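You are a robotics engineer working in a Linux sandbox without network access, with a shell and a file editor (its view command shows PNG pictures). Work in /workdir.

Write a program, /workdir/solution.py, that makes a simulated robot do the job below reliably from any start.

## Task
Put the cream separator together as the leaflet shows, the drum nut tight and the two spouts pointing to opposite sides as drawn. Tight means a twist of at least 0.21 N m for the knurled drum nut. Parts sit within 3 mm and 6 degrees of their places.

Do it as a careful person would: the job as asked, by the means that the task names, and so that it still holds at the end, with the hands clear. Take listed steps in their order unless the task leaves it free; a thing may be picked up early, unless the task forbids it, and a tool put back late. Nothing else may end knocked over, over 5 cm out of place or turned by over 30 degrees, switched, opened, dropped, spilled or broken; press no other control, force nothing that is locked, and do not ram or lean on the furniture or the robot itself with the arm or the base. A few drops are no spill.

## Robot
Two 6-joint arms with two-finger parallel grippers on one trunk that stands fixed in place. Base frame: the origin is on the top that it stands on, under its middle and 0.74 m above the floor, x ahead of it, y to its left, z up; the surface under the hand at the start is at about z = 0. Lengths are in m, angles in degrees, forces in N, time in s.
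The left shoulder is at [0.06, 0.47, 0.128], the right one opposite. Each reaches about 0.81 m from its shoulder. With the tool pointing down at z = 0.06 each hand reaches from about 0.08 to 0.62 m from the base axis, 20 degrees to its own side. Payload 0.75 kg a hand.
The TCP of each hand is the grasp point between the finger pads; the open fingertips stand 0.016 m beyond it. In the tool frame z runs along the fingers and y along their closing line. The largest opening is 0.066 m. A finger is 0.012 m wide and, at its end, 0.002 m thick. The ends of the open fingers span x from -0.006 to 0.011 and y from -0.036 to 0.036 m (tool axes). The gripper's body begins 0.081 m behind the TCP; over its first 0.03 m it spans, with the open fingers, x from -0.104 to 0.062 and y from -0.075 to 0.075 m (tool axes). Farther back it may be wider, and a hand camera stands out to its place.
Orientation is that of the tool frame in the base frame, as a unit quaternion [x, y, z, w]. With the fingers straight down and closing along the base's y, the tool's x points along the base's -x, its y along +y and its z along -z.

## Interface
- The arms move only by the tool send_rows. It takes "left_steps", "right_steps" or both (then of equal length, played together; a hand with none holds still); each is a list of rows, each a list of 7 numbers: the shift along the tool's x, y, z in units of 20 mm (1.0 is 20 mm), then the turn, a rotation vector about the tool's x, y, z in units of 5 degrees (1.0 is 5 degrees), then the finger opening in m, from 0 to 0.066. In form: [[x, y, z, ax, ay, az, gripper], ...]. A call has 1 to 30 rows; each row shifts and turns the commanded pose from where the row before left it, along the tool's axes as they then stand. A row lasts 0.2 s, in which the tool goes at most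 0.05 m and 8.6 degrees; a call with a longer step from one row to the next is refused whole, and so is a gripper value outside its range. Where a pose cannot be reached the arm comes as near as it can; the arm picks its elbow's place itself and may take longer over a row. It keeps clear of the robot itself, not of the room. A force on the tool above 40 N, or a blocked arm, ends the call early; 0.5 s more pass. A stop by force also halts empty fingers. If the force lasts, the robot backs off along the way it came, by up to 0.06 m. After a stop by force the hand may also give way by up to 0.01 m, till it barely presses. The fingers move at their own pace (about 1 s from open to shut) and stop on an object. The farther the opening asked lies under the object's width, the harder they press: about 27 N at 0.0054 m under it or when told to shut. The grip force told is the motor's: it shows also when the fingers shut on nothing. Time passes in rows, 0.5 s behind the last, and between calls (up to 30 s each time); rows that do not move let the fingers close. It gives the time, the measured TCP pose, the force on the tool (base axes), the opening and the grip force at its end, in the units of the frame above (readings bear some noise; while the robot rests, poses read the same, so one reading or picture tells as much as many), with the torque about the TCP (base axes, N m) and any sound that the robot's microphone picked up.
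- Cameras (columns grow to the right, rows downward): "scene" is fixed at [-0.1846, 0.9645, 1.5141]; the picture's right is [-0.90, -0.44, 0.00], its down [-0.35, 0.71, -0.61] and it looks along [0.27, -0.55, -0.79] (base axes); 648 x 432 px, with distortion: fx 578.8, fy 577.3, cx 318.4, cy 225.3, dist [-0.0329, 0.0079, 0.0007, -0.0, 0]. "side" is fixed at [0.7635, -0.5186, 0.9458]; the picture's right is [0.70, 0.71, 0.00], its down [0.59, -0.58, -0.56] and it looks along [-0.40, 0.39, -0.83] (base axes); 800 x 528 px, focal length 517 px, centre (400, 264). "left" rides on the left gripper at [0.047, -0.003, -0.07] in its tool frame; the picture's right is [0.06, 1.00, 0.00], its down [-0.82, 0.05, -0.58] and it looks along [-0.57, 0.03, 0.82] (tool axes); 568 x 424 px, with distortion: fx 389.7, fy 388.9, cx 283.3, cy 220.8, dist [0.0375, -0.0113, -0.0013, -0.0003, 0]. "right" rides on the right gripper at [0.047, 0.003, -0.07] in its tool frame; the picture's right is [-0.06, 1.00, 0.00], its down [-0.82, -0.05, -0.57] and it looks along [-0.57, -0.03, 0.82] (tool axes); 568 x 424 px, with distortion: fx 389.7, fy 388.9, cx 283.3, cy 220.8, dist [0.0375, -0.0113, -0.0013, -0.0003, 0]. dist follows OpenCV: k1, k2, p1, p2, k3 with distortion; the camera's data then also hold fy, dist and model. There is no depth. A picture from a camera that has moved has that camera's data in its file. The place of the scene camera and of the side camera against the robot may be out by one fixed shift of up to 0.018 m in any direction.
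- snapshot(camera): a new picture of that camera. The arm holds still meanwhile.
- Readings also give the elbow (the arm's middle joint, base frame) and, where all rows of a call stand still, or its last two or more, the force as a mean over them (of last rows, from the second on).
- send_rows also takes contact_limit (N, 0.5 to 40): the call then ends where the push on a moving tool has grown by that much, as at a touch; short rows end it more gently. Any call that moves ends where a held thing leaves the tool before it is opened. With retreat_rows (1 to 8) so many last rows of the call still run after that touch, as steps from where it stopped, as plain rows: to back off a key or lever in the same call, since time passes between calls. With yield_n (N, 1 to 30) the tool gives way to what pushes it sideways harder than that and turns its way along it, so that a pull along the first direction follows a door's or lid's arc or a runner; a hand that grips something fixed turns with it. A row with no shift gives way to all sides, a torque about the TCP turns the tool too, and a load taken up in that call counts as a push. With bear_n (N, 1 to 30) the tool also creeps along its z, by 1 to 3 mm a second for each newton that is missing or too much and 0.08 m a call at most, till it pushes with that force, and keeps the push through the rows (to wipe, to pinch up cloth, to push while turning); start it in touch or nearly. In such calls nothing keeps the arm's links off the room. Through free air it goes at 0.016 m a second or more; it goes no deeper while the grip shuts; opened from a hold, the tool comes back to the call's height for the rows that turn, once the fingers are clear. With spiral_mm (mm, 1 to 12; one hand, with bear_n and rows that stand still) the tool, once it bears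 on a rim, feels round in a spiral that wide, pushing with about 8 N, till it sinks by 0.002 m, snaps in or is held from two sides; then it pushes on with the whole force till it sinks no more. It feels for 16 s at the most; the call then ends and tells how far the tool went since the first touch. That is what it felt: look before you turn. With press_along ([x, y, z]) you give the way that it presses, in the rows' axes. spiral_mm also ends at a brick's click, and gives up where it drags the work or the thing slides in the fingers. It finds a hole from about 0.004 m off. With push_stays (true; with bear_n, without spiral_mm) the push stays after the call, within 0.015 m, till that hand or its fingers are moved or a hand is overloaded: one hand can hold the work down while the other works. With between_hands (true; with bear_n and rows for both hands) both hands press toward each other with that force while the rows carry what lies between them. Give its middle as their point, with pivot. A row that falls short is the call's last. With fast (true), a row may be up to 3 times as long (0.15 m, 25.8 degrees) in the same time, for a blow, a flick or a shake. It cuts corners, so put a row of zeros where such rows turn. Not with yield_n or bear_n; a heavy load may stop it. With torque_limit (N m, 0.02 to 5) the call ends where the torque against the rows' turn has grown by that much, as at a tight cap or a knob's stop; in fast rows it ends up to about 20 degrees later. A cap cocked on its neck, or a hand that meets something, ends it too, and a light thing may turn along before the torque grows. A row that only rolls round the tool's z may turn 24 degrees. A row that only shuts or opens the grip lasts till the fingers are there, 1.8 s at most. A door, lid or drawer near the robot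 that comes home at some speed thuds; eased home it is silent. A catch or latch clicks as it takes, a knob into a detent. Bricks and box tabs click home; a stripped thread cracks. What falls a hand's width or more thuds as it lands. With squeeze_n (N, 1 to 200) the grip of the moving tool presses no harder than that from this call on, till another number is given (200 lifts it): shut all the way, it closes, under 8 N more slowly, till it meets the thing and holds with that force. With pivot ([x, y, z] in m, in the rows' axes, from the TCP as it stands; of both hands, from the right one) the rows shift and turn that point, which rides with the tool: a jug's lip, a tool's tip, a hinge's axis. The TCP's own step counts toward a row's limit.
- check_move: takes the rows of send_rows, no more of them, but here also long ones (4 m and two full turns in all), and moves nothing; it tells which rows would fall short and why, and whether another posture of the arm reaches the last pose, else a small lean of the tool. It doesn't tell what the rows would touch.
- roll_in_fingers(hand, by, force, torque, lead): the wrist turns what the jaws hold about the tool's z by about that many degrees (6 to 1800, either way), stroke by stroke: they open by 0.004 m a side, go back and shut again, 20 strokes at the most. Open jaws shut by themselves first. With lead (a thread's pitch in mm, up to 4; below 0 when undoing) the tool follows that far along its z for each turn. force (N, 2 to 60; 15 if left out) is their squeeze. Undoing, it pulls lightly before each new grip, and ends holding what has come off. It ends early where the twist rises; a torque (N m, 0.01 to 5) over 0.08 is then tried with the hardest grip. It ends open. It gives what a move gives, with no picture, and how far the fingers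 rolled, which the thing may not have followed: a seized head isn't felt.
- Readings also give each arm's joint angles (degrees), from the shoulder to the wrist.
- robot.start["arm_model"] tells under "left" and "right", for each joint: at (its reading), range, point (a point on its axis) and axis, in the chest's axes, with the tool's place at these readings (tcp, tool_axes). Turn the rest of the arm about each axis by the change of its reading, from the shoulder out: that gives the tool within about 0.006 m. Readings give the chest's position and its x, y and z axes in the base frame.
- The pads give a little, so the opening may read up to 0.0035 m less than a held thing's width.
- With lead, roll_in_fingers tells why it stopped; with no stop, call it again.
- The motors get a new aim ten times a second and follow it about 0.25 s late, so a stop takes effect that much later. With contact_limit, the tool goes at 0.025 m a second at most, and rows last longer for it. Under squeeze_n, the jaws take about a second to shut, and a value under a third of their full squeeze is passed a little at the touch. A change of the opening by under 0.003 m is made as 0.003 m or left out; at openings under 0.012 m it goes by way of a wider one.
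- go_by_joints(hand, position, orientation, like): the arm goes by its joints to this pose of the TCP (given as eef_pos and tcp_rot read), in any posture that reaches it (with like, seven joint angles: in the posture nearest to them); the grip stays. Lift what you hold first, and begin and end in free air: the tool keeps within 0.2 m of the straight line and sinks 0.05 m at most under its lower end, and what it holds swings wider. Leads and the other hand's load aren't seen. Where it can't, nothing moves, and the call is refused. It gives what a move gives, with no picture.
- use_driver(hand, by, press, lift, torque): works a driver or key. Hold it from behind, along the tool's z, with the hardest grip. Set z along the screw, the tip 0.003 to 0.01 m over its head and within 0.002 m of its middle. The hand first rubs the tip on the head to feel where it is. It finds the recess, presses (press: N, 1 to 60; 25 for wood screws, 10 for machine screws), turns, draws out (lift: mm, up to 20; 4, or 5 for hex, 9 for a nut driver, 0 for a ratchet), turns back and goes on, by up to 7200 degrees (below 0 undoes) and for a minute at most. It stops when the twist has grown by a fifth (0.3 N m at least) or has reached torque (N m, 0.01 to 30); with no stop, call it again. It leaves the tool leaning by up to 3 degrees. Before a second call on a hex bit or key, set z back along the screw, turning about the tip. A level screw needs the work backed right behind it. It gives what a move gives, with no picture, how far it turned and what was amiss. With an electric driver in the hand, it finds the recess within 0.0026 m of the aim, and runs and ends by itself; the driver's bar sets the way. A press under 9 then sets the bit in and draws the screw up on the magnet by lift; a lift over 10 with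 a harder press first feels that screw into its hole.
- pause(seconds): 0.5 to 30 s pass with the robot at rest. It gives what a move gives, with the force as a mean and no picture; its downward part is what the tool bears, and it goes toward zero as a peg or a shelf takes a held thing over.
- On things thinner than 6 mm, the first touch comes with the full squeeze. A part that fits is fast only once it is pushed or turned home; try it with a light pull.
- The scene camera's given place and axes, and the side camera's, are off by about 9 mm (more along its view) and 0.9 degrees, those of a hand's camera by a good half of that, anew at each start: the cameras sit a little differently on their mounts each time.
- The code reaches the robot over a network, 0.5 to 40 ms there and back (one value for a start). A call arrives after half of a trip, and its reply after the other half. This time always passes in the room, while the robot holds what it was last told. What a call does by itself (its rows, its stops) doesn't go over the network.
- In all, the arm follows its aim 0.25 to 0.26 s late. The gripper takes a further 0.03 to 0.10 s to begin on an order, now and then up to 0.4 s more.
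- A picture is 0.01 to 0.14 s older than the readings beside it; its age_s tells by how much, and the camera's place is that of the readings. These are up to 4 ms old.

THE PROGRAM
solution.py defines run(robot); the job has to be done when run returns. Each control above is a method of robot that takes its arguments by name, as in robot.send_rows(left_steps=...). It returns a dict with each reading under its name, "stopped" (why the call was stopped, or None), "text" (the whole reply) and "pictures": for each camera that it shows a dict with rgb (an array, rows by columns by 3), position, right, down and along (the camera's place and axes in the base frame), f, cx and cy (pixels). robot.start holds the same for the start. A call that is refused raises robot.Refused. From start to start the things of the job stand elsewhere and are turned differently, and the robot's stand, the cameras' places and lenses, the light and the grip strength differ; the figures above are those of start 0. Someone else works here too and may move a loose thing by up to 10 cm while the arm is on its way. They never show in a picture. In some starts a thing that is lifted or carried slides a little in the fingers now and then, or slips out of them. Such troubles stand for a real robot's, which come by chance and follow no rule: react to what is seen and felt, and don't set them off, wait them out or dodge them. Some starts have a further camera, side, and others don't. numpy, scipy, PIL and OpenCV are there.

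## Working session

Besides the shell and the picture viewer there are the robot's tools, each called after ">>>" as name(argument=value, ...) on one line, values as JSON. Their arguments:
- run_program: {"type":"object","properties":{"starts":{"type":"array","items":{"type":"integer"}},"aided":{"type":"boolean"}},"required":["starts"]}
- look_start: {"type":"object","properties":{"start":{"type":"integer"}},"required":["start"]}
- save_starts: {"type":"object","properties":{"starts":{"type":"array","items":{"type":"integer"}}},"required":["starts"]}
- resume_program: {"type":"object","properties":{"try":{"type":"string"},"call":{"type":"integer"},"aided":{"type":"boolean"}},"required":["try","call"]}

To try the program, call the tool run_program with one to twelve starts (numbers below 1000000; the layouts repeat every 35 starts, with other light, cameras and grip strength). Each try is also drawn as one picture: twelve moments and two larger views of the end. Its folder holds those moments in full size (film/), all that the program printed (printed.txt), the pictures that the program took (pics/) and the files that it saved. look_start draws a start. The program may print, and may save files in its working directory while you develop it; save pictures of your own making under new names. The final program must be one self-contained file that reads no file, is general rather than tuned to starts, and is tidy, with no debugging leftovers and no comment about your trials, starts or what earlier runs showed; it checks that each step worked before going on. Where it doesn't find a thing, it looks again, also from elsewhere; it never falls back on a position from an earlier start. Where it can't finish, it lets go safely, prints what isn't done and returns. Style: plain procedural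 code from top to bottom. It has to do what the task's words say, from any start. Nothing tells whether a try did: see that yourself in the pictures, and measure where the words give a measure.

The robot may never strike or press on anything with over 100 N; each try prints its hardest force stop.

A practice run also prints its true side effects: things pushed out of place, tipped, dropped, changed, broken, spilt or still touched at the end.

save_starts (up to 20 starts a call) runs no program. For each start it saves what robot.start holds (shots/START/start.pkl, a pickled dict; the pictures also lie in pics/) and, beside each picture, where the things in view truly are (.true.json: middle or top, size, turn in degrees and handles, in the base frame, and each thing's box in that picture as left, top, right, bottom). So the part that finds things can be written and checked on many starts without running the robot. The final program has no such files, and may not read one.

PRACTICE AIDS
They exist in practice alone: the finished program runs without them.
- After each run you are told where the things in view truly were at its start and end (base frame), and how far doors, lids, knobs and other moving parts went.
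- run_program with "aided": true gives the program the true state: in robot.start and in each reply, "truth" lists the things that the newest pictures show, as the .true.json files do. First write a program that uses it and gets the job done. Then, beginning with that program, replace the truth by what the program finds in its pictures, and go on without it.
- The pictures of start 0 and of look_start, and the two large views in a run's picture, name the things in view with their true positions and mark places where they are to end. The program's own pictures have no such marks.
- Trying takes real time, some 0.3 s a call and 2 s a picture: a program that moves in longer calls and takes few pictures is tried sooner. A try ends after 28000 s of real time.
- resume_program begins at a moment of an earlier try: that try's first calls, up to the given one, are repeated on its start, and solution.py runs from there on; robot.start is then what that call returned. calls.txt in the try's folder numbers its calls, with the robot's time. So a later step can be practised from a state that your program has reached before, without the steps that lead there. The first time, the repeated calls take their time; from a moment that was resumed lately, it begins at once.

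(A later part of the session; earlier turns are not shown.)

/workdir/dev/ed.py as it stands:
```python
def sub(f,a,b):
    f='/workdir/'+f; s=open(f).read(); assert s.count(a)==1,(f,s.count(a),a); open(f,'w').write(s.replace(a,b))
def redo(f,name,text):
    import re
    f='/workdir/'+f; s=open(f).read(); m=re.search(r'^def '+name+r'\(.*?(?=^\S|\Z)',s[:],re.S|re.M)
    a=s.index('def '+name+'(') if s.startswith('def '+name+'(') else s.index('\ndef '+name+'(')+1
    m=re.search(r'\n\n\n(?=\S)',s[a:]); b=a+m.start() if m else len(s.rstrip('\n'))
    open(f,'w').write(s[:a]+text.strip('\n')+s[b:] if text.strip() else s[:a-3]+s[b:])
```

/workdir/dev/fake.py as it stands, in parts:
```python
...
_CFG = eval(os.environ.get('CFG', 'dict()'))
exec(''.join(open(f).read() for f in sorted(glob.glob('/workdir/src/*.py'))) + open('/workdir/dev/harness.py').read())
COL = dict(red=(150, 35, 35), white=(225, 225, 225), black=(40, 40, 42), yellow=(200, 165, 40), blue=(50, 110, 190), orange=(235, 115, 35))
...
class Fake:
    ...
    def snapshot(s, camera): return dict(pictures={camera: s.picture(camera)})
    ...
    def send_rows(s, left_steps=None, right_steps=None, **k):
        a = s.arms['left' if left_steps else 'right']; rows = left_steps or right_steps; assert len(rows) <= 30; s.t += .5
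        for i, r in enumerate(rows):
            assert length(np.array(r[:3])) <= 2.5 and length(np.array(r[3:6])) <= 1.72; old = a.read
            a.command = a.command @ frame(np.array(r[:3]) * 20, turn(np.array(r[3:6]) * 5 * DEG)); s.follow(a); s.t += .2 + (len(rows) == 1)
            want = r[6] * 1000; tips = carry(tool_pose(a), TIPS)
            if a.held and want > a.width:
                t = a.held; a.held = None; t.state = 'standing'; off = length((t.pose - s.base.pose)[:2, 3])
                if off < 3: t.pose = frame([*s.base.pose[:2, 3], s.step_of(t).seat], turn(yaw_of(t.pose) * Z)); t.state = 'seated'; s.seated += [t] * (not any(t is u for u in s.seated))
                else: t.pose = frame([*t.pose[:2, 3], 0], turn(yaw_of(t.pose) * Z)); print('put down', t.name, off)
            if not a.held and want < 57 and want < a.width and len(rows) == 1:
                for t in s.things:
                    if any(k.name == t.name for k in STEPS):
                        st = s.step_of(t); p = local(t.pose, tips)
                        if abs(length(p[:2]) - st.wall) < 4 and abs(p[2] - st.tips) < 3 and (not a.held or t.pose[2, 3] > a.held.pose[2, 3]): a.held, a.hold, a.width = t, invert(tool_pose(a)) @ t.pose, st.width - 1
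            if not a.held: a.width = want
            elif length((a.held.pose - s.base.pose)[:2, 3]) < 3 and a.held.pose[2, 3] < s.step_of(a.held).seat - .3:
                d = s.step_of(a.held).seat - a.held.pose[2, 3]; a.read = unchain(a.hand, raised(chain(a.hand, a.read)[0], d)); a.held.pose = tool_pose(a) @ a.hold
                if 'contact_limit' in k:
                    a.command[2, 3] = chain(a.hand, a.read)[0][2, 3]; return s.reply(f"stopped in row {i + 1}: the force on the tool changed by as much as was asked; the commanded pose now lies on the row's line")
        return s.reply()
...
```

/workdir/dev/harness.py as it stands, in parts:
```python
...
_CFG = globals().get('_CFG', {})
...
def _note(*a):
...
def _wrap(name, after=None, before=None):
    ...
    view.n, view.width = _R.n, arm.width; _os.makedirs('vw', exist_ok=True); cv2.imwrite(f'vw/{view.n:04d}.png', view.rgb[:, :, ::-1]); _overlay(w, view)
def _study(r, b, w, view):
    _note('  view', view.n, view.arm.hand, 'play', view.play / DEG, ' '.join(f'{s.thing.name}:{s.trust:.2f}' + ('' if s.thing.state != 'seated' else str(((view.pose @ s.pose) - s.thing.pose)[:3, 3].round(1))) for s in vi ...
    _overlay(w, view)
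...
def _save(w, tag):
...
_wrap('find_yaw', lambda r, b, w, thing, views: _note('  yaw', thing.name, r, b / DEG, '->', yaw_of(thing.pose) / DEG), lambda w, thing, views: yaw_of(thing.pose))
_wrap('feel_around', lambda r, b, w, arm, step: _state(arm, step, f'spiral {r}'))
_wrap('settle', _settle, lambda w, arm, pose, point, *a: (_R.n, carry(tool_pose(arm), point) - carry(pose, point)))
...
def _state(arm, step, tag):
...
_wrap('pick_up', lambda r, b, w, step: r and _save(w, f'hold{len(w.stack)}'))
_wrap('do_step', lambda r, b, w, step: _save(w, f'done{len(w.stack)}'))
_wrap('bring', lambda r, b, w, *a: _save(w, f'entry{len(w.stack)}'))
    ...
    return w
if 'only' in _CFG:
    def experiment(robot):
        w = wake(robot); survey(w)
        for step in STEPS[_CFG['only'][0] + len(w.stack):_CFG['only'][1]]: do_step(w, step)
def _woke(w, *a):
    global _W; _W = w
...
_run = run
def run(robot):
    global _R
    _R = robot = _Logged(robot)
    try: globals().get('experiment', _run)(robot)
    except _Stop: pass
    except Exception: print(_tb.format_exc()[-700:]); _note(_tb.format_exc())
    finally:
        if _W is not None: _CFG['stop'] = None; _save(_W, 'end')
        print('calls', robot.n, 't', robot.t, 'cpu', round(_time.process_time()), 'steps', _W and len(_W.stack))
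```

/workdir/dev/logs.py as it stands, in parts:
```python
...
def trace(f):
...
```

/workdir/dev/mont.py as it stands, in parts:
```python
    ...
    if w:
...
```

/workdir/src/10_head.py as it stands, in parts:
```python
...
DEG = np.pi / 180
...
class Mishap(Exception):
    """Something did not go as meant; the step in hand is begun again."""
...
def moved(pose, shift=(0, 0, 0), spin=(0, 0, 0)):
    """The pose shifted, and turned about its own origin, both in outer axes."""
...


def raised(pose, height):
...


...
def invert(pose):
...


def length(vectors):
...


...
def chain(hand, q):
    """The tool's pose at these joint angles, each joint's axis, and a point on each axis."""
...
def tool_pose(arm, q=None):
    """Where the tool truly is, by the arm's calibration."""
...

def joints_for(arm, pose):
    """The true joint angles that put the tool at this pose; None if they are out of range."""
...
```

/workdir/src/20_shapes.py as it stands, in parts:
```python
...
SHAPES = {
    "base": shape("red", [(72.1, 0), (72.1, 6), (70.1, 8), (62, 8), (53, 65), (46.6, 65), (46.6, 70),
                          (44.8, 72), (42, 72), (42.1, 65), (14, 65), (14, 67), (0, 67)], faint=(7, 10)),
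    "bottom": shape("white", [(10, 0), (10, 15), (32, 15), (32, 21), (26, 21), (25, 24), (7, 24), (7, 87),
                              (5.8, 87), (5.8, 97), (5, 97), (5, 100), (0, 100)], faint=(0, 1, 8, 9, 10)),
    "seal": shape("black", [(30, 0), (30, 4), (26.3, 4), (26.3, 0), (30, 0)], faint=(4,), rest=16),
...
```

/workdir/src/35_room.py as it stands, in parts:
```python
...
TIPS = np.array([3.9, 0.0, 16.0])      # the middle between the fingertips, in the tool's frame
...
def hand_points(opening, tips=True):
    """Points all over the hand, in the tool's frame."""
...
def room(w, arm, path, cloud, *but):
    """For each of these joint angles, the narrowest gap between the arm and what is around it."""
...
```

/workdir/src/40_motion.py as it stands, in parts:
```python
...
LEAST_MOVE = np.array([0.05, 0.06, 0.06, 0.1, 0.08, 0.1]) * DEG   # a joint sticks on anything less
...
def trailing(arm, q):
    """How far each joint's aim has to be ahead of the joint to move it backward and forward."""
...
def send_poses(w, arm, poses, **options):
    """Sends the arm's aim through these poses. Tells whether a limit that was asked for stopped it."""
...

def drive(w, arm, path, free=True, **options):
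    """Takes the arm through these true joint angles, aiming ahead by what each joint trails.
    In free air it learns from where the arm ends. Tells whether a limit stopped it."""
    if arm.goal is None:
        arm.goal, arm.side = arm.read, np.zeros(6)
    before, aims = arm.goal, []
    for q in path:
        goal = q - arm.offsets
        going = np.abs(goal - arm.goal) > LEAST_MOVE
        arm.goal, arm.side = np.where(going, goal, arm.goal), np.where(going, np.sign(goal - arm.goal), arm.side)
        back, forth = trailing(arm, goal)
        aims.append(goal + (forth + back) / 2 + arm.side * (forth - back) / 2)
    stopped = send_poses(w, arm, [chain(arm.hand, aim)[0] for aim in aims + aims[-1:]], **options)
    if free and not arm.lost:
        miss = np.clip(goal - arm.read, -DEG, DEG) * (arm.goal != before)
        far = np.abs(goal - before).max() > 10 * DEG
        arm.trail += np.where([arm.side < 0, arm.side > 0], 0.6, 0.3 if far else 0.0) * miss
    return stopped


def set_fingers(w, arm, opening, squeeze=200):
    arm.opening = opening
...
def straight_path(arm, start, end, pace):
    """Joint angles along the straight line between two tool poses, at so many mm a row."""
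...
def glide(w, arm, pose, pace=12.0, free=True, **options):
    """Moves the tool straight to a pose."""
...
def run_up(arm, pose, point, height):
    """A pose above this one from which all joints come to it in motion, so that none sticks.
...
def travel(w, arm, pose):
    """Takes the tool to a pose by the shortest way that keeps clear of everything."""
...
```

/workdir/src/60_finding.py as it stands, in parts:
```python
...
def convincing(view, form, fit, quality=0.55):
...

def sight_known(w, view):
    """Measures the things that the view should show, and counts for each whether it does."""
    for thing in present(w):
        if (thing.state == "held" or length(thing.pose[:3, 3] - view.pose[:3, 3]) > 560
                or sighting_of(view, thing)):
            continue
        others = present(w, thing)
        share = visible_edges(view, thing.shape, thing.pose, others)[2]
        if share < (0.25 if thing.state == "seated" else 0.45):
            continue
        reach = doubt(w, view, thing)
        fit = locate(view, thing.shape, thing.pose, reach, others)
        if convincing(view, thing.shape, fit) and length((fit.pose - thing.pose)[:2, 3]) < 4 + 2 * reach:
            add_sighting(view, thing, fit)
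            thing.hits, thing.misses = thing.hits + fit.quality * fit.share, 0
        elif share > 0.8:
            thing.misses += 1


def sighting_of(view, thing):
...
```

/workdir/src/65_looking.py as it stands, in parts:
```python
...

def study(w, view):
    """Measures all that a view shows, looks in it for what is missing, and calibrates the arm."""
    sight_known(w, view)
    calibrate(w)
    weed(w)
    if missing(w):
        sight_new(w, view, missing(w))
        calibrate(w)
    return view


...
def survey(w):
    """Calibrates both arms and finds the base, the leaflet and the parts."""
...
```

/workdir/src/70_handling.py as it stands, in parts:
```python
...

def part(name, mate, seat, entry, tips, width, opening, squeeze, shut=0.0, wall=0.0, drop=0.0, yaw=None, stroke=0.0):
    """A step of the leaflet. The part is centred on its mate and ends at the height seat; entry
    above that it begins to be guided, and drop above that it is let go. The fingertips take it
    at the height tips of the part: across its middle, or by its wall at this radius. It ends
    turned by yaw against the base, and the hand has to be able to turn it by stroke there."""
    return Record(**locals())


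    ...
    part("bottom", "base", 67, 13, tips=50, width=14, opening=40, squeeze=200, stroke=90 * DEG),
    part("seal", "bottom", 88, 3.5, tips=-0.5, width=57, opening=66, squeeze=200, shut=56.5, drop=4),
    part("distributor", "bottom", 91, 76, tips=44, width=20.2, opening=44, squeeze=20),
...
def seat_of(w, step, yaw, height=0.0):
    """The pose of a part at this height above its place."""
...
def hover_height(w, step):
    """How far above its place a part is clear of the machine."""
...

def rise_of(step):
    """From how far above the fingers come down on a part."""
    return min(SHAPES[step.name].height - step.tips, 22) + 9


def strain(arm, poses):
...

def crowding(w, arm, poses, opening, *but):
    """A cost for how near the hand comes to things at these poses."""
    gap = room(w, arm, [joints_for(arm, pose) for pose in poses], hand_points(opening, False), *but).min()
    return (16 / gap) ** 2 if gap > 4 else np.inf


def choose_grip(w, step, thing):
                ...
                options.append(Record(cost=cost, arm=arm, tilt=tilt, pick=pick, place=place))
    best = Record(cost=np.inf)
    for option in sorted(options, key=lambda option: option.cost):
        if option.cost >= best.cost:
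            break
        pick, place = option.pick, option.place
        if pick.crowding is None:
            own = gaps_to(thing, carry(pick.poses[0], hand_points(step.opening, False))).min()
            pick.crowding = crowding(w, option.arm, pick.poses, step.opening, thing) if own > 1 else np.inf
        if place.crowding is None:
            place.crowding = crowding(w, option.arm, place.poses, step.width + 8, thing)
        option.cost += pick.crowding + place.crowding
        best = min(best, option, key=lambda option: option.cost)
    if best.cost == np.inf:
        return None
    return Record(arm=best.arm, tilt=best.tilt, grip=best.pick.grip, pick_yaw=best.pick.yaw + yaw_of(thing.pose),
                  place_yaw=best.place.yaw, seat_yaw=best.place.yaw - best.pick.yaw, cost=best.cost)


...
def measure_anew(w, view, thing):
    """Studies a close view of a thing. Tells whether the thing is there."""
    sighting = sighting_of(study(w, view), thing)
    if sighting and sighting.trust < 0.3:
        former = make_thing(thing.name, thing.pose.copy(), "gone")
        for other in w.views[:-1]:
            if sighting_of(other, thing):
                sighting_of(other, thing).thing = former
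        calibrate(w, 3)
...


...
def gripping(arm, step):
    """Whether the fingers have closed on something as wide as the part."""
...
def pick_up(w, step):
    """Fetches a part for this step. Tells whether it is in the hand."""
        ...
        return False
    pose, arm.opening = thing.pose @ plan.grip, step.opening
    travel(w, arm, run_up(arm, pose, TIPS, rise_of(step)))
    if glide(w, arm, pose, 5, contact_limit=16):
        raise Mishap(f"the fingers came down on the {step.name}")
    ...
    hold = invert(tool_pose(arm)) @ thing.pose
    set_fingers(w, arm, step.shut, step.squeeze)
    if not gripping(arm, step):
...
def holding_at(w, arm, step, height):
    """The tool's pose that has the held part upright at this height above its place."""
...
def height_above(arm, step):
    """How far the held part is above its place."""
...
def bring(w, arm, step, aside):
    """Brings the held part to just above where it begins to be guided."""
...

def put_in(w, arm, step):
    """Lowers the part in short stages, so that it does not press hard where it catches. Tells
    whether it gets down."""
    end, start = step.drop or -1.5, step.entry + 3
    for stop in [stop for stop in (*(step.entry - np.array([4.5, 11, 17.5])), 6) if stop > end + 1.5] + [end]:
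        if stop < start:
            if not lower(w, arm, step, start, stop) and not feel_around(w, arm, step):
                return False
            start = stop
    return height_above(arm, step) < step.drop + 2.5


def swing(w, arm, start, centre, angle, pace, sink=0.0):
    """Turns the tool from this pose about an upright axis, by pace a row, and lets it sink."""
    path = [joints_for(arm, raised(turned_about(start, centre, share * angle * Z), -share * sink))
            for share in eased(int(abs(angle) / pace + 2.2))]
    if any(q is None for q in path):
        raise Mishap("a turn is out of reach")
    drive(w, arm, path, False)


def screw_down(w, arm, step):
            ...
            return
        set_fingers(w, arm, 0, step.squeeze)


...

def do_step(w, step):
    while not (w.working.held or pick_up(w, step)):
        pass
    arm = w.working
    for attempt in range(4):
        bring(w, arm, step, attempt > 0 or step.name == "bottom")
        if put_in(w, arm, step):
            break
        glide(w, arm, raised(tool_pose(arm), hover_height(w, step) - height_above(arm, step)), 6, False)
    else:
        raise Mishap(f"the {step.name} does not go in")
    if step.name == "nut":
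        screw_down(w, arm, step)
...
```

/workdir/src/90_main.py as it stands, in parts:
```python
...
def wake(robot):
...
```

View /workdir/dev/v/m.png

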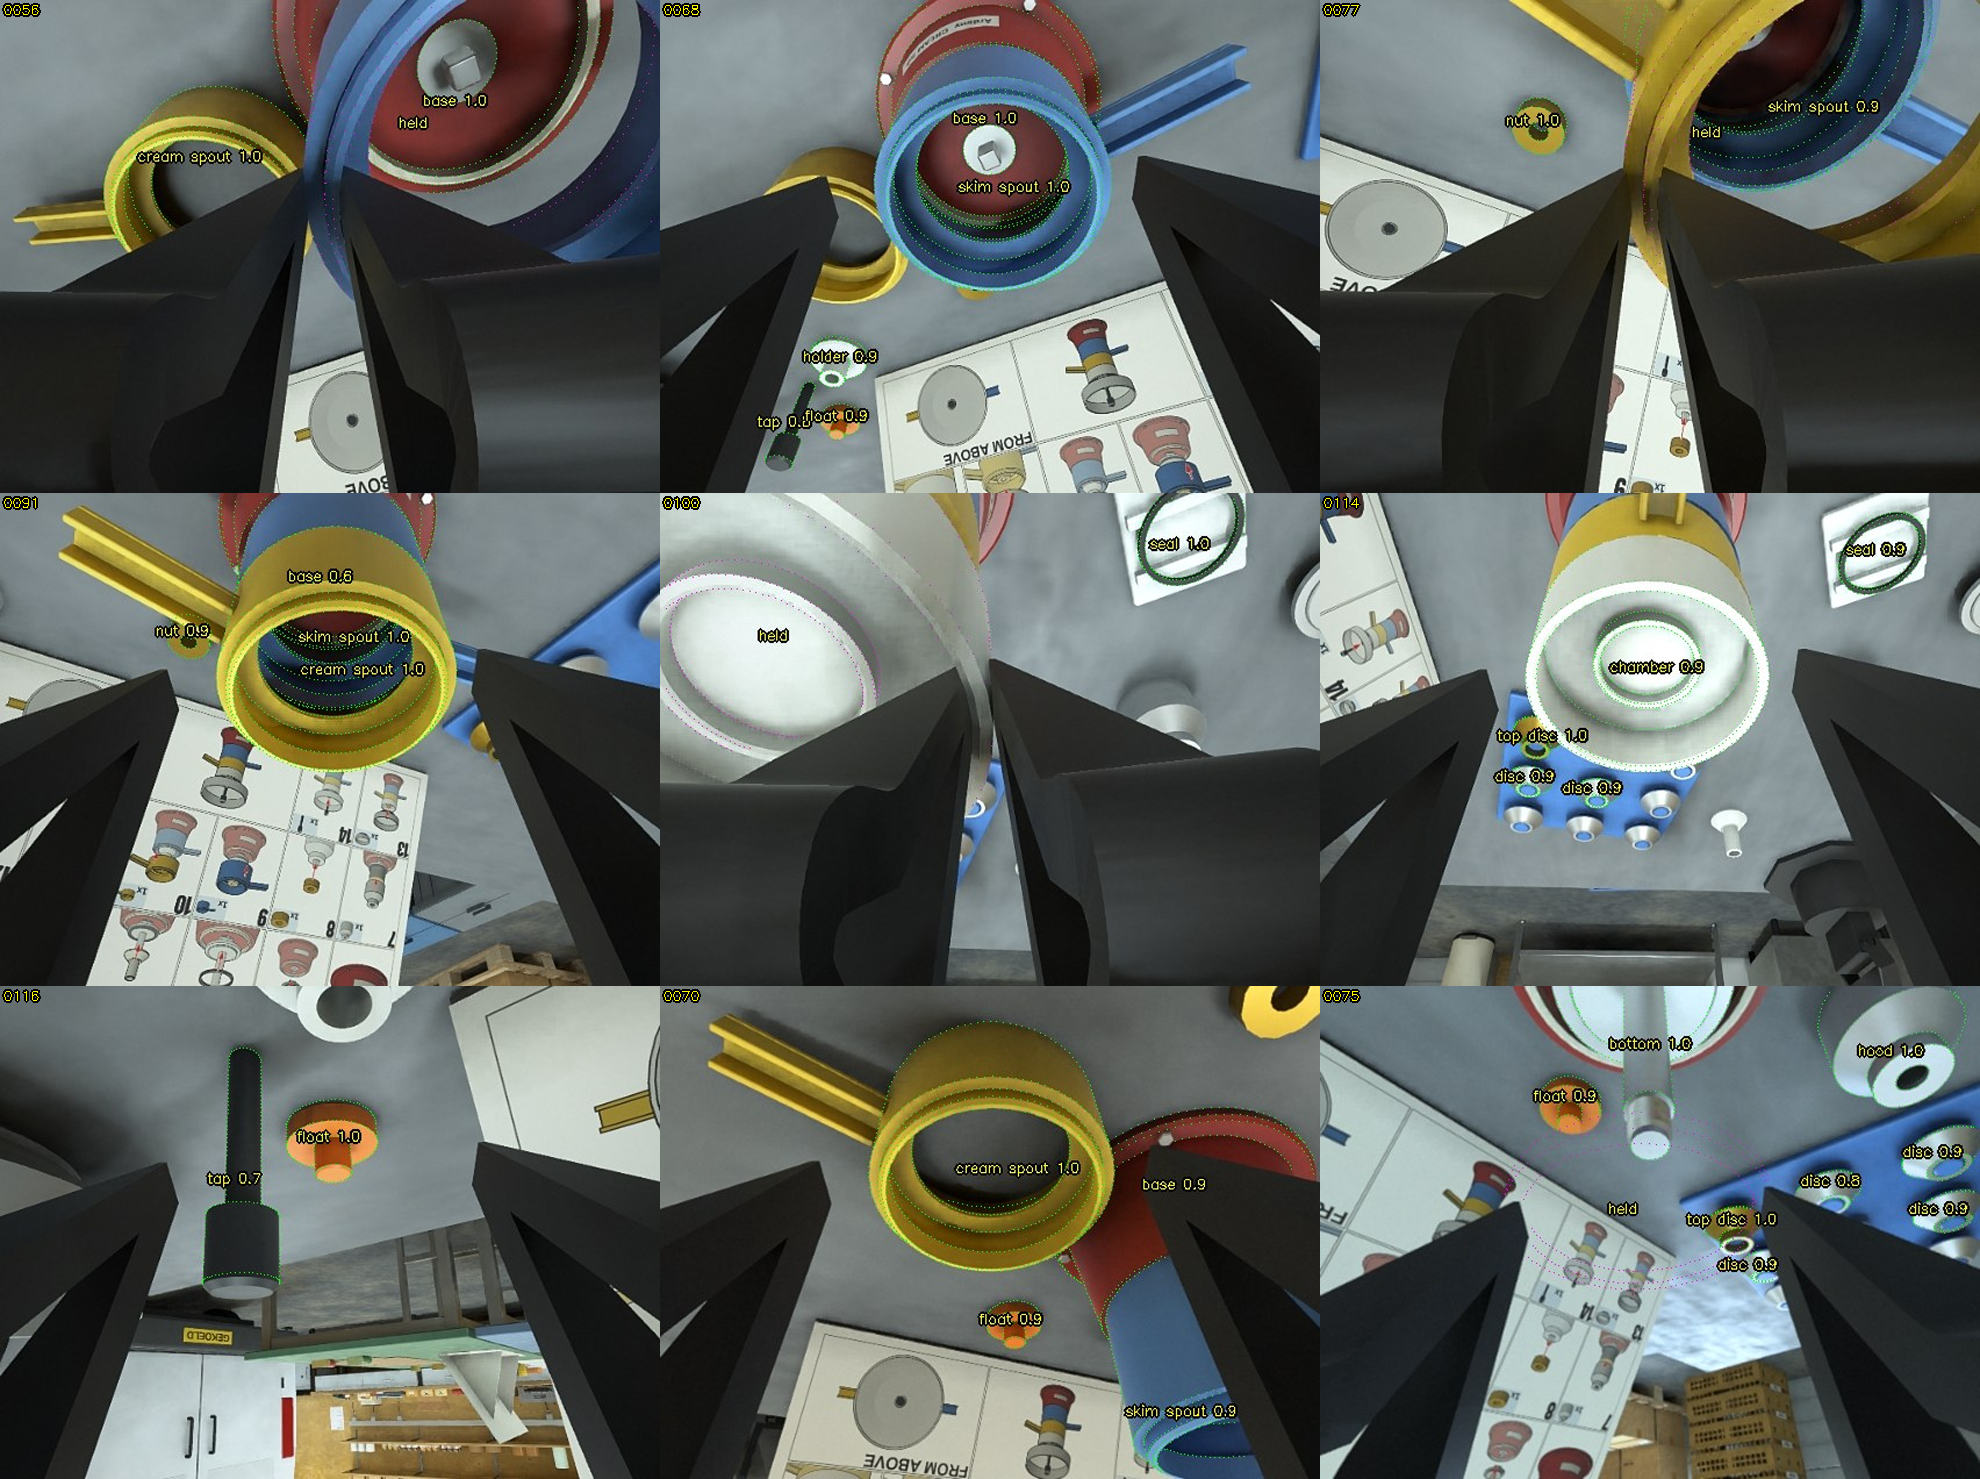

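View /workdir/runs/017_start16/film.png

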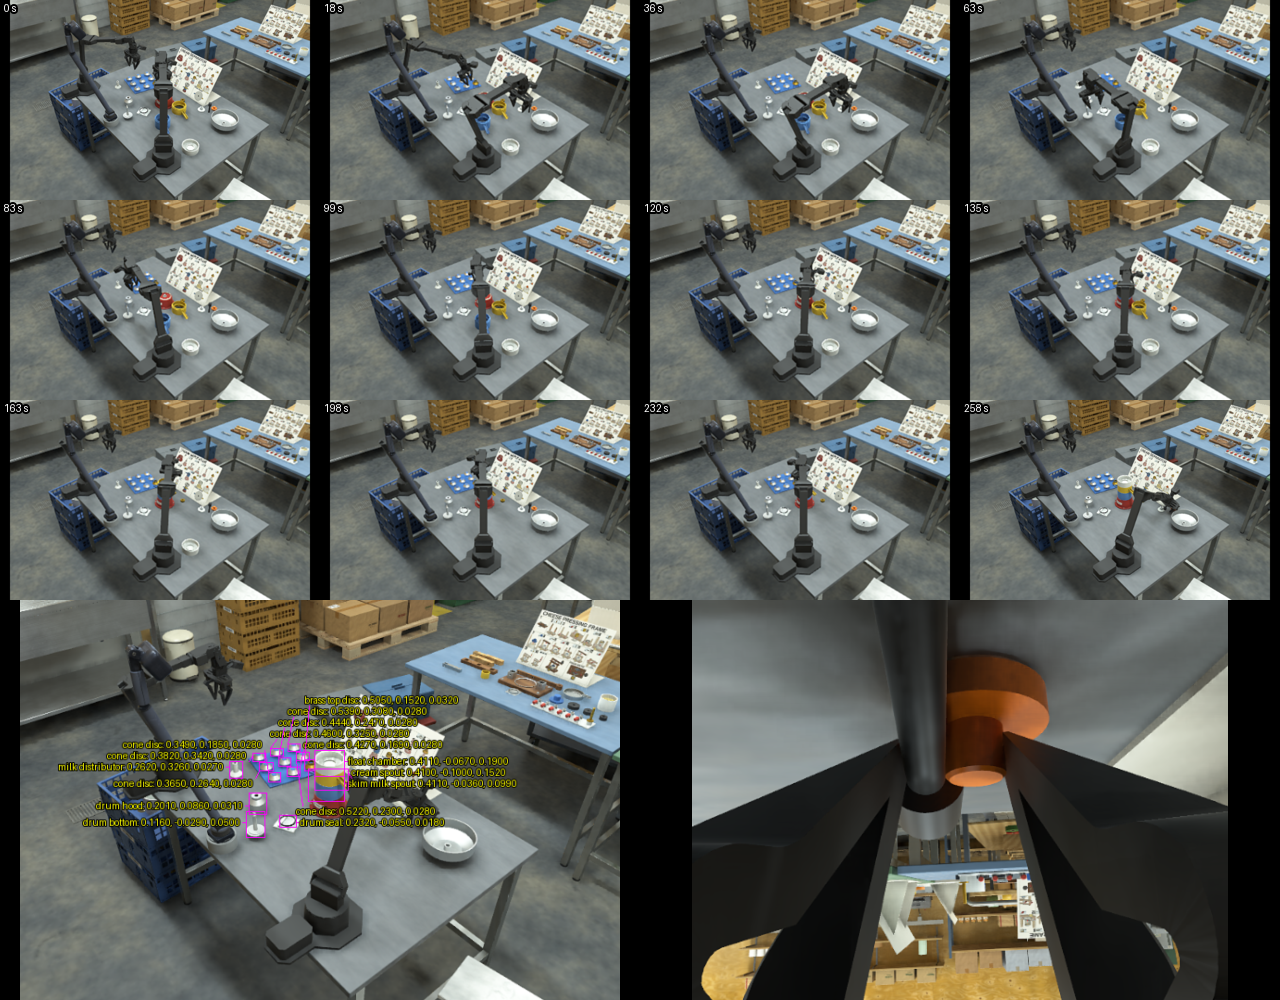

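```bash
cd /workdir && cat > /tmp/a.py <<'E'
import sys; sys.path.insert(0,'/workdir/dev')
from logs import *
for run,rs in (('017_start0',(range(56,64),range(74,84))),('017_start13',(range(57,66),)),('017_start16',(range(55,65),range(78,88),range(99,109)))):
    T={t['n']:t for t in trace('runs/'+run)}
    for r in rs:
        print(run); prev=None
        for n in r:
            if n not in T: continue
            t=T[n]; a=t['aims']; 
            print(n,len(a),'q',t['q']/DEG,'aim-q',(a[-1]-t['q'])/DEG,'last rows d',(a[-2]-a[max(-6,-len(a))])/DEG)
E
python /tmp/a.py
```

```text
017_start0
56 7 q [ 50.84  30.24  63.76   5.71  65.45 -25.58] aim-q [ 0.2  -0.78  0.31 -0.26 -0.71  0.45] last rows d [ 1.26  0.06  2.28 -1.96 -2.27  1.07]
57 7 q [ 50.83  30.25  64.13   5.83  65.23 -25.48] aim-q [ 0.21 -0.79 -0.06 -0.37 -0.49  0.35] last rows d [ 1.26  0.06  2.28 -1.96 -2.27  1.07]
58 8 q [ 50.86  29.88  63.84   5.66  65.51 -25.5 ] aim-q [ 0.18 -2.85  0.24 -0.21 -0.77  0.36] last rows d [ 1.26  0.06  2.28 -1.96 -2.27  1.07]
59 7 q [ 50.89  30.14  63.61   5.71  65.63 -25.42] aim-q [ 0.15 -0.68  0.46 -0.25 -0.89  0.28] last rows d [ 1.26  0.06  2.28 -1.96 -2.27  1.07]
60 7 q [ 50.87  30.2   63.65   5.68  65.61 -25.5 ] aim-q [ 0.17 -0.74  0.43 -0.23 -0.87  0.36] last rows d [ 1.26  0.06  2.28 -1.96 -2.27  1.07]
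61 5 q [ 50.92  30.32  64.74   5.33  64.34 -25.68] aim-q [ 0.12 -0.71  0.53  0.21 -0.92 -0.28] last rows d [ 0.    0.13  0.98  0.07 -1.1  -0.78]
62 4 q [ 50.92  30.35  66.13   5.59  62.72 -26.2 ] aim-q [ 0.12 -0.58  0.11  0.63 -0.43  0.07] last rows d [ 0.    0.12  0.69  0.05 -0.8  -0.12]
63 4 q [ 50.89  30.37  66.61   5.7   62.19 -26.18] aim-q [ 0.16 -0.5   0.15  0.56 -0.5  -0.05] last rows d [ 0.    0.07  0.36  0.03 -0.43 -0.07]
017_start0
74 14 q [53.05 28.83 55.51 -2.3  73.23 -1.39] aim-q [-0.23 -0.46 -0.48  0.14 -0.04 -0.12] last rows d [ -0.    18.5  -28.14  -0.01   9.45   0.01]
76 18 q [53.47 29.99 71.43 -2.3  56.21 -1.66] aim-q [-0.02 -0.46  0.31  0.14 -0.68  0.15] last rows d [ 0.87  0.36  1.13 -1.83 -1.51  1.17]
77 7 q [53.45 30.03 71.82 -2.16 55.63 -1.32] aim-q [-0.03 -0.49  0.06  0.   -0.2  -0.01] last rows d [ 0.86  2.67  1.72 -1.83 -1.94  1.26]
78 8 q [53.55 29.98 71.68 -2.4  55.99 -1.08] aim-q [-0.12 -0.45  0.2   0.24 -0.56 -0.25] last rows d [ 0.86  2.67  1.72 -1.83 -1.94  1.26]
79 7 q [53.57 30.07 71.78 -2.3  56.14 -1.08] aim-q [-0.14 -0.54  0.1   0.14 -0.71 -0.25] last rows d [ 0.86  2.67  1.72 -1.83 -1.94  1.26]
80 8 q [53.49 30.02 71.46 -2.1  56.34 -1.2 ] aim-q [-0.07 -0.49  0.42 -0.06 -0.9  -0.13] last rows d [ 0.86  2.67  1.72 -1.83 -1.94  1.26]
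81 7 q [53.45 29.94 71.73 -1.88 55.94 -1.31] aim-q [-0.03 -0.41  0.15 -0.28 -0.51 -0.02] last rows d [ 0.86  2.67  1.72 -1.83 -1.94  1.26]
82 3 q [53.45 29.98 71.73 -1.88 55.84 -1.31] aim-q [-0.03 -0.43  0.21 -0.28 -0.49 -0.02] last rows d [ 0.    0.01  0.02  0.   -0.03  0.  ]
83 3 q [53.47 30.03 72.33 -2.12 55.32 -1.2 ] aim-q [-0.05 -0.39 -0.15 -0.04 -0.3  -0.13] last rows d [ 0.    0.03  0.08  0.   -0.11  0.  ]
017_start13
57 16 q [52.78 33.2  56.54 -8.11 83.33 40.13] aim-q [ 0.22 -3.07  0.52 -0.32 -0.7   0.15] last rows d [ 0.9   0.02  1.76 -1.29 -1.68  0.72]
58 7 q [52.91 33.56 56.86 -8.48 82.75 40.25] aim-q [ 0.12 -0.84  0.51 -0.1  -0.44  0.1 ] last rows d [ 0.91  2.52  2.36 -1.37 -1.82  0.76]
59 8 q [52.8  33.25 57.05 -8.12 82.85 40.3 ] aim-q [ 0.23 -3.04  0.32 -0.46 -0.53  0.05] last rows d [ 0.91  0.02  2.36 -1.37 -1.82  0.76]
60 7 q [52.88 32.91 57.16 -8.4  82.76 40.43] aim-q [ 0.15 -2.64  0.21 -0.18 -0.44 -0.08] last rows d [ 0.91  0.02  2.36 -1.37 -1.82  0.76]
61 7 q [52.75 33.23 57.4  -8.41 82.53 40.2 ] aim-q [ 0.28 -0.64 -0.02 -0.17 -0.21  0.15] last rows d [ 0.91  0.02  2.36 -1.37 -1.82  0.76]
62 8 q [52.69 33.38 57.35 -8.22 82.65 39.94] aim-q [ 0.34 -0.72  0.02 -0.36 -0.33  0.41] last rows d [ 0.91  0.02  2.36 -1.37 -1.82  0.76]
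63 5 q [52.77 33.43 58.42 -8.34 81.46 40.33] aim-q [ 0.25 -0.77  0.34 -0.25 -0.55  0.15] last rows d [-0.01  0.03  1.14 -0.01 -1.16  0.1 ]
64 4 q [52.8  33.48 59.82 -8.48 79.99 40.51] aim-q [ 0.2  -0.75  0.08 -0.13 -0.27  0.07] last rows d [-0.01  0.05  0.8  -0.01 -0.84  0.07]
65 4 q [52.8  33.47 59.84 -8.48 79.93 40.51] aim-q [ 0.21 -0.7   0.64 -0.13 -0.85  0.12] last rows d [-0.    0.03  0.42 -0.01 -0.45  0.04]
017_start16
55 27 q [47.31 26.92 63.51 -1.99 89.62 69.53] aim-q [ 0.03 -2.72  0.09  0.04 -0.4  -0.17] last rows d [-0.04 -2.71  9.53  0.   -9.01  1.37]
57 10 q [47.52 28.16 65.34 -1.3  87.74 67.89] aim-q [ 0.37 -0.6   0.12 -0.44 -0.38  0.59] last rows d [ 1.08  0.05  1.56 -1.63 -1.66  1.19]
58 8 q [47.95 27.73 65.12 -2.   88.03 68.73] aim-q [-0.07 -2.44  0.36  0.04 -0.64  0.06] last rows d [ 1.07  0.05  2.4  -1.85 -2.36  1.5 ]
59 7 q [47.6  27.86 65.25 -1.66 87.96 68.3 ] aim-q [ 0.28 -0.4   0.23 -0.3  -0.57  0.49] last rows d [ 1.07  0.05  2.4  -1.85 -2.36  1.5 ]
60 7 q [47.57 28.13 65.3  -1.62 87.8  68.23] aim-q [ 0.31 -0.59  0.18 -0.34 -0.41  0.56] last rows d [ 1.07  0.05  2.4  -1.85 -2.36  1.5 ]
61 7 q [47.69 28.17 65.21 -1.64 87.91 68.33] aim-q [ 0.19 -0.62  0.27 -0.32 -0.52  0.45] last rows d [ 1.07  0.05  2.4  -1.85 -2.36  1.5 ]
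62 8 q [47.66 27.9  65.83 -1.72 87.44 68.22] aim-q [ 0.22 -2.45 -0.35 -0.24 -0.05  0.56] last rows d [ 1.07  0.05  2.4  -1.85 -2.36  1.5 ]
63 5 q [47.81 28.26 66.73 -2.   86.13 68.81] aim-q [ 0.07 -0.59 -0.03  0.04 -0.09 -0.02] last rows d [-0.01  2.15  1.01 -0.   -1.12  0.01]
64 4 q [47.73 28.25 67.02 -2.01 85.71 68.79] aim-q [ 0.13 -0.49  0.32  0.05 -0.39  0.01] last rows d [-0.    0.06  0.44 -0.   -0.5   0.  ]
017_start16
78 3 q [46.33 30.67 48.44 -5.69 95.06 15.59] aim-q [ 0.01 -0.56 -0.62 -0.03  0.18 -0.08] last rows d [ 0.18  0.12 -0.91 -0.7   0.12 -0.3 ]
80 10 q [46.17 29.87 53.4  -5.28 90.8  16.2 ] aim-q [ 0.18 -2.82  0.22 -0.2  -0.23  0.18] last rows d [ 0.93 -0.38  2.25 -1.78 -1.9   1.07]
81 7 q [46.15 29.73 53.73 -5.12 90.96 15.82] aim-q [ 0.32 -2.75  0.11 -0.38 -0.47  0.46] last rows d [ 1.04 -2.64  3.05 -1.8  -2.29  0.97]
82 7 q [46.3  29.95 53.42 -5.31 91.15 15.82] aim-q [ 0.17 -2.98  0.42 -0.19 -0.65  0.46] last rows d [ 1.04 -2.64  3.05 -1.8  -2.29  0.97]
83 7 q [46.21 29.63 53.99 -5.21 90.54 15.8 ] aim-q [ 0.25 -2.66 -0.15 -0.29 -0.04  0.49] last rows d [ 1.04 -2.64  3.05 -1.8  -2.29  0.97]
84 7 q [46.26 29.65 54.   -5.33 90.62 15.77] aim-q [ 0.2  -2.68 -0.15 -0.17 -0.12  0.51] last rows d [ 1.04 -2.64  3.05 -1.8  -2.29  0.97]
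85 7 q [46.21 29.56 54.12 -5.09 90.54 15.69] aim-q [ 0.26 -2.59 -0.27 -0.41 -0.05  0.59] last rows d [ 1.04 -2.64  3.05 -1.8  -2.29  0.97]
86 5 q [46.26 29.47 55.33 -5.12 89.22 15.88] aim-q [ 0.2  -2.69  0.27 -0.38 -0.29  0.51] last rows d [-0.01 -0.15  1.45 -0.   -1.29  0.09]
87 4 q [46.27 29.17 56.65 -5.12 88.14 15.92] aim-q [ 0.18 -2.47 -0.15 -0.38 -0.02  0.53] last rows d [-0.   -0.05  0.63 -0.   -0.58  0.04]
017_start16
99 19 q [ 51.77  26.25  50.72   3.5   98.43 -46.2 ] aim-q [ 0.07  0.06 -1.73  0.48  0.73 -0.08] last rows d [ 10.34  13.69 -20.78   1.23   7.57 -11.02]
101 10 q [ 51.6   25.73  55.04   3.51  94.35 -45.82] aim-q [ 0.04 -2.38 -0.66  0.14  0.38  0.25] last rows d [ 0.98 -0.38  2.43 -1.72 -2.03  0.61]
102 7 q [ 51.54  25.88  53.92   3.64  95.22 -45.91] aim-q [ 0.06 -2.13  0.29  0.11 -0.41  0.31] last rows d [ 0.94 -2.74  3.21 -1.62 -2.38  0.58]
103 7 q [ 51.45  26.06  54.64   3.82  94.52 -46.18] aim-q [ 0.15 -2.31 -0.43 -0.07  0.29  0.57] last rows d [ 0.94 -2.74  3.21 -1.62 -2.38  0.58]
104 7 q [ 51.42  26.26  54.64   3.78  94.64 -46.19] aim-q [ 0.18 -2.51 -0.42 -0.03  0.17  0.59] last rows d [ 0.94 -2.74  3.21 -1.62 -2.38  0.58]
105 7 q [ 51.37  26.41  54.32   3.8   94.86 -45.71] aim-q [ 0.23 -2.66 -0.1  -0.05 -0.05  0.29] last rows d [ 0.94 -2.74  3.21 -1.62 -2.38  0.77]
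106 7 q [ 51.41  26.44  54.29   3.71  94.72 -45.66] aim-q [ 0.18 -2.69 -0.08  0.04  0.09  0.25] last rows d [ 0.94 -2.74  3.21 -1.62 -2.38  0.18]
107 5 q [ 51.5   26.26  56.04   3.74  93.16 -45.67] aim-q [ 0.09 -2.78  0.05  0.    0.05  0.11] last rows d [-0.01 -0.22  1.55 -0.01 -1.33 -0.12]
108 4 q [ 51.46  26.1   56.51   3.74  92.86 -45.97] aim-q [ 0.12 -2.73  0.55  0.   -0.5  -0.24] last rows d [-0.   -0.08  0.68 -0.   -0.59 -0.64]
```

```bash
cd /workdir && python - <<'E'
import sys; sys.path.insert(0,'/workdir/dev')
from ed import *
redo('src/40_motion.py','drive','''
def drive(w, arm, path, free=True, **options):
    """Takes the arm through these true joint angles, aiming ahead by what each joint trails.
    In free air it learns from where the arm ends. Tells whether a limit stopped it."""
    if arm.goal is None:
        arm.goal, arm.side = arm.read, np.zeros(6)
    goals, aims = [arm.goal], []
    for q in path:
        goal = q - arm.offsets
        going = np.abs(goal - arm.goal) > LEAST_MOVE
        arm.goal, arm.side = np.where(going, goal, arm.goal), np.where(going, np.sign(goal - arm.goal), arm.side)
        back, forth = trailing(arm, goal)
        aims.append(goal + (forth + back) / 2 + arm.side * (forth - back) / 2)
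        goals.append(arm.goal)
    stopped = send_poses(w, arm, [chain(arm.hand, aim)[0] for aim in aims + aims[-1:]], **options)
    if free and not arm.lost:
        ways = np.ptp(goals, axis=0)
        miss = np.clip(goal - arm.read, -DEG, DEG) * (ways > 0)
        arm.trail += np.where([arm.side < 0, arm.side > 0], 0.5, 0.25 if ways.max() > 10 * DEG else 0.0) * miss
    return stopped
''')
sub('src/70_handling.py','shut=0.0, wall','wall')
sub('src/70_handling.py','tips=-0.5, width=57, opening=66, squeeze=200, shut=56.5, drop=4),','tips=2.5, width=3.7, opening=16, squeeze=8, wall=28.1, drop=4.8),')
redo('src/70_handling.py','rise_of','''
def rise_of(step):
    """From how far above the fingers come down on a part."""
    return SHAPES[step.name].height - step.tips + 10
''')
redo('src/70_handling.py','crowding','''
def crowding(w, arm, poses, openings, *but):
    """A cost for how near the hand comes to things at these poses and openings."""
    cloud = np.vstack([hand_points(opening, False) for opening in openings])
    gap = room(w, arm, [joints_for(arm, pose) for pose in poses], cloud, *but).min()
    return (16 / gap) ** 2 if gap > 3 else np.inf
''')
sub('src/70_handling.py','''            pick.crowding = crowding(w, option.arm, pick.poses, step.opening, thing) if own > 1 else np.inf
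''','''            pick.crowding = np.inf if own < 1 else crowding(w, option.arm, pick.poses, (step.opening, step.width), thing)
''')
sub('src/70_handling.py','place.poses, step.width + 8, thing)','place.poses, [step.width + 8], thing)')
sub('src/60_finding.py','''def sight_known(w, view):
    """Measures the things that the view should show, and counts for each whether it does."""''','''def sight_known(w, view, target=None):
    """Measures the things that the view should show, and counts for each whether it does."""''')
sub('src/60_finding.py','''        if share < (0.25 if thing.state == "seated" else 0.45):''','''        if share < (0.1 if thing is target else 0.25 if thing.state == "seated" else 0.45):''')
sub('src/60_finding.py','''        if convincing(view, thing.shape, fit) and length((fit.pose - thing.pose)[:2, 3]) < 4 + 2 * reach:''','''        if (convincing(view, thing.shape, fit, 0.45 if thing is target else 0.55)
                and length((fit.pose - thing.pose)[:2, 3]) < 4 + 2 * reach):''')
sub('src/65_looking.py','''def study(w, view):
    """Measures all that a view shows, looks in it for what is missing, and calibrates the arm."""
    sight_known(w, view)''','''def study(w, view, target=None):
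    """Measures all that a view shows, looks in it for what is missing, and calibrates the arm."""
    sight_known(w, view, target)''')
sub('src/70_handling.py','sighting_of(study(w, view), thing)','sighting_of(study(w, view, thing), thing)')
sub('src/70_handling.py','''    pose, arm.opening = thing.pose @ plan.grip, step.opening
    travel(w, arm, run_up(arm, pose, TIPS, rise_of(step)))
    if glide(''','''    arm.opening = step.opening
    travel(w, arm, run_up(arm, thing.pose @ plan.grip, TIPS, rise_of(step)))
    if not measure_anew(w, snapshot(w, arm), thing):
        thing.misses += 1
        return False
    pose = thing.pose @ plan.grip
    if glide(''')
sub('src/70_handling.py','set_fingers(w, arm, step.shut, step.squeeze)','set_fingers(w, arm, 0, step.squeeze)')
redo('src/70_handling.py','lower','''
def lower(w, arm, step, level, way):
    """Lowers the held part by so much, with the arm's aim going on from this height above its place."""
    path = straight_path(arm, holding_at(w, arm, step, level), holding_at(w, arm, step, level - way), 3.5 + way / 12)
    drive(w, arm, path, False, **({"contact_limit": 18} if way > 14 else {}))
''')
redo('src/70_handling.py','feel_around','''
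def press_down(w, arm, rows, **options):
    """Lets the hand sink until it bears lightly on what is under it."""
    send_poses(w, arm, [arm.command] * rows, press_along=(-tool_pose(arm)[2, :3]).tolist(), **options)
''')
redo('src/70_handling.py','put_in','''
def put_in(w, arm, step):
    """Lowers the part in short stages, so that it does not press hard where it catches, and feels
    for the way in where it does. Tells whether it gets down."""
    end, level = step.drop or -1.5, step.entry + 3
    for stop in [stop for stop in (*(step.entry - np.array([4.5, 11, 17.5])), 6) if stop > end + 2.5] + [end]:
        way = height_above(arm, step) - stop
        if way > 1.5:
            lower(w, arm, step, level, way)
            level -= way
        for options in (dict(rows=5, bear_n=2), dict(rows=2, bear_n=5, spiral_mm=3)):
            if height_above(arm, step) > max(stop, 0) + 2.3:
                press_down(w, arm, **options)
                level = height_above(arm, step)
                place = tool_pose(arm) @ arm.hold
                arm.hold = invert(tool_pose(arm)) @ moved(place, (seat_of(w, step, 0) - place)[:3, 3] * [1, 1, 0])
        if height_above(arm, step) > max(stop, 0) + 2.3:
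            return False
    return True
''')
sub('src/70_handling.py','''def do_step(w, step):
    while not (w.working.held or pick_up(w, step)):
        pass
    arm = w.working
    for attempt in range(4):
        bring(w, arm, step, attempt > 0 or step.name == "bottom")
        if put_in(w, arm, step):
            break
        glide(w, arm, raised(tool_pose(arm), hover_height(w, step) - height_above(arm, step)), 6, False)
    else:
        raise Mishap(f"the {step.name} does not go in")
''','''def back_off(w, step):
    """After a mishap, lifts the working hand clear, with its part if it still has one."""
    arm = w.working
    if arm.held and not gripping(arm, step):
        arm.held.pose, arm.held.state, arm.held = tool_pose(arm) @ arm.hold, "gone", None
    if not arm.held and arm.opening == 0:
        set_fingers(w, arm, step.opening)
    if not arm.held:
        height = rise_of(step)
    elif length((tool_pose(arm) @ arm.hold - w.base.pose)[:2, 3]) < 20:
        height = hover_height(w, step) - height_above(arm, step)
    else:
        height = 10
    if height > 3 and joints_for(arm, raised(tool_pose(arm), height)) is not None:
        glide(w, arm, raised(tool_pose(arm), height), 6, False)


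def do_step(w, step, first):
    """Fetches a part, puts it in its place and checks that it sits there."""
    if not (w.working.held or pick_up(w, step)):
        raise Mishap(f"the {step.name} is not where it was")
    arm = w.working
    bring(w, arm, step, step.name == "bottom" or not first)
    if not put_in(w, arm, step):
        raise Mishap(f"the {step.name} does not go in")
''')
redo('src/90_main.py','run','''
def run(robot):
    w = wake(robot)
    survey(w)
    for step in STEPS[len(w.stack):]:
        for attempt in range(6):
            try:
                do_step(w, step, w.working.held is None)
                break
            except Mishap as mishap:
                reason = str(mishap)
                back_off(w, step)
        else:
            print(f"Not done, from the {step.name} on: {reason}.")
            return
''')
sub('dev/harness.py',"""_wrap('feel_around', lambda r, b, w, arm, step: _state(arm, step, f'spiral {r}'))""","""_wrap('press_down', lambda r, b, w, arm, **k: _state(arm, _STEP, f'press {k}'))
def _stepped(w, step, *a):
    global _STEP; _STEP = step""")
sub('dev/harness.py',"""_wrap('do_step', lambda r, b, w, step: _save(w, f'done{len(w.stack)}'))""","""_wrap('do_step', lambda r, b, w, *a: _save(w, f'done{len(w.stack)}'), _stepped)""")
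sub('dev/harness.py',"def _study(r, b, w, view):","def _study(r, b, w, view, *a):")
s=open('dev/harness.py').read(); a=s.index("if 'only' in _CFG:\n"); b=s.index('def _woke')
s=s[:a]+'''if 'only' in _CFG:
    class _Steps(list):
        def __getitem__(s, k): return list(s)[_CFG['only'][0] + k.start:_CFG['only'][1]]
    STEPS = _Steps(STEPS)
'''+s[b:]
open('dev/harness.py','w').write(s)
sub('dev/fake.py',"if not a.held and want < 57 and want < a.width and len(rows) == 1:","if not a.held and want == 0:")
E
cat > dev/e3.py <<'E'
_cs = check_seat
def check_seat(w, arm, step, thing):
    if not _cs(w, arm, step, thing):
        _note('NOT SEATED, going on'); thing.state = 'seated'
    return True
E
time CFG="dict(stop='done4')" python dev/fake.py 0; grep -vE ' view |CHECKP|^ |SURVEY' /tmp/fake0/notes.txt | cut -c1-170 | tail -42
```

```text
put down seal 3.3348609745852547
Not done, from the seal on: the seal is not found.
calls 419 t 630.5 cpu 112 steps 1
0 closest (4.0, 89)
54 84   yaw base False 0.0 -> 0.0
54 84   yaw skim spout True 0.0 -> -95.71
54 84   yaw seal True 0.0 -> -7.04
54 84   yaw cream spout True 0.0 -> -88.65
54 84 PLAN bottom [ 163. -176.    0.] ('right', 'tilt', 21, 'pick', 75, 'place', 52, 'cost', 1.9) cpu 0.26
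62 99   settle 0 first [ 0.11 -0.04  0.18] end [ 0.11 -0.04  0.18] [-0.01  0.    0.  ]
63 101   fingers (0, 200) width 13.0 force 0
66 106   held right q 0.87 share 0.77 change [-0.24  0.54  0.39] [-0.13 -0.01  0.04] fit-hold [ 0.14  0.24 -0.13] lean [ 0.1  -0.15] w 13.0
68 109   held left q 0.81 share 1.00 change [-0.09 -0.08  0.19] [ 0.05 -0.04 -0.01] fit-hold [ 0.17  0.05 -0.07] lean [ 0.04 -0.14] w 13.0
68 109   yaw bottom False -23.05 -> -23.05
70 115   settle 0 first [ 0.21 -0.07  0.51] end [ 0.21 -0.07  0.51] [ 0.03 -0.04 -0.01]
71 117   state lower [16.  8.] [0.01 0.31 8.48] yaw -22.96 lean [-0.05 -0.03] F [0, 0, 0] M [0, 0, 0] w 13.0
72 118   state lower [8.  6.5] [-0.27 -0.06  0.75] yaw -22.95 lean [0.03 0.06] F [0, 0, 0] M [0, 0, 0] w 13.0
73 119   state lower [1.5 2.2] [-0.26 -0.02 -0.05] yaw -22.95 lean [0.04 0.07] F [0, 0, 0] M [0, 0, 0] w 13.0
74 121   fingers (28,) width 28.0 force 0
77 125 SEAT bottom True 67 [ 0.21  0.33 66.43] free [ 0.21  0.33 66.42] lean [0.09 0.08]
77 125 PLAN seal [247.  18.  16.] ('right', 'tilt', 56, 'pick', -7, 'place', -8, 'cost', 18.1) cpu 1.31
82 132   settle 0 first [-0.75 -0.29 -0.83] end [-0.75 -0.29 -0.83] [-0.09  0.04 -0.  ]
83 134   fingers (0, 8) width 2.7 force 0
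86 139   held right q 0.66 share 0.65 change [ 1.07  1.77 -1.57] [2.11 0.07 1.53] fit-hold [-0.71  0.24  0.15] lean [ 0.02 -0.2 ] w 2.7
87 143   settle 0 first [ 0.39 -0.16 -0.08] end [ 0.39 -0.16 -0.08] [-0.01 -0.02 -0.01]
88 144   state lower [6.5 1.6] [0.03 0.16 5.37] yaw -7.92 lean [-0.02 -0.04] F [0, 0, 0] M [0, 0, 0] w 2.7
89 146   fingers (11.7,) width 11.7 force 0
92 149 SEAT seal False 88 [ 0.28  0.24 88.  ] free None
92 149 MISHAP the seal does not sit in its place
158 243 MISHAP the seal is not found
223 336 MISHAP the seal is not found
289 434 MISHAP the seal is not found
354 534 MISHAP the seal is not found
418 629 MISHAP the seal is not found
real	1m58.001s
user	1m50.576s
sys	0m1.823s
```

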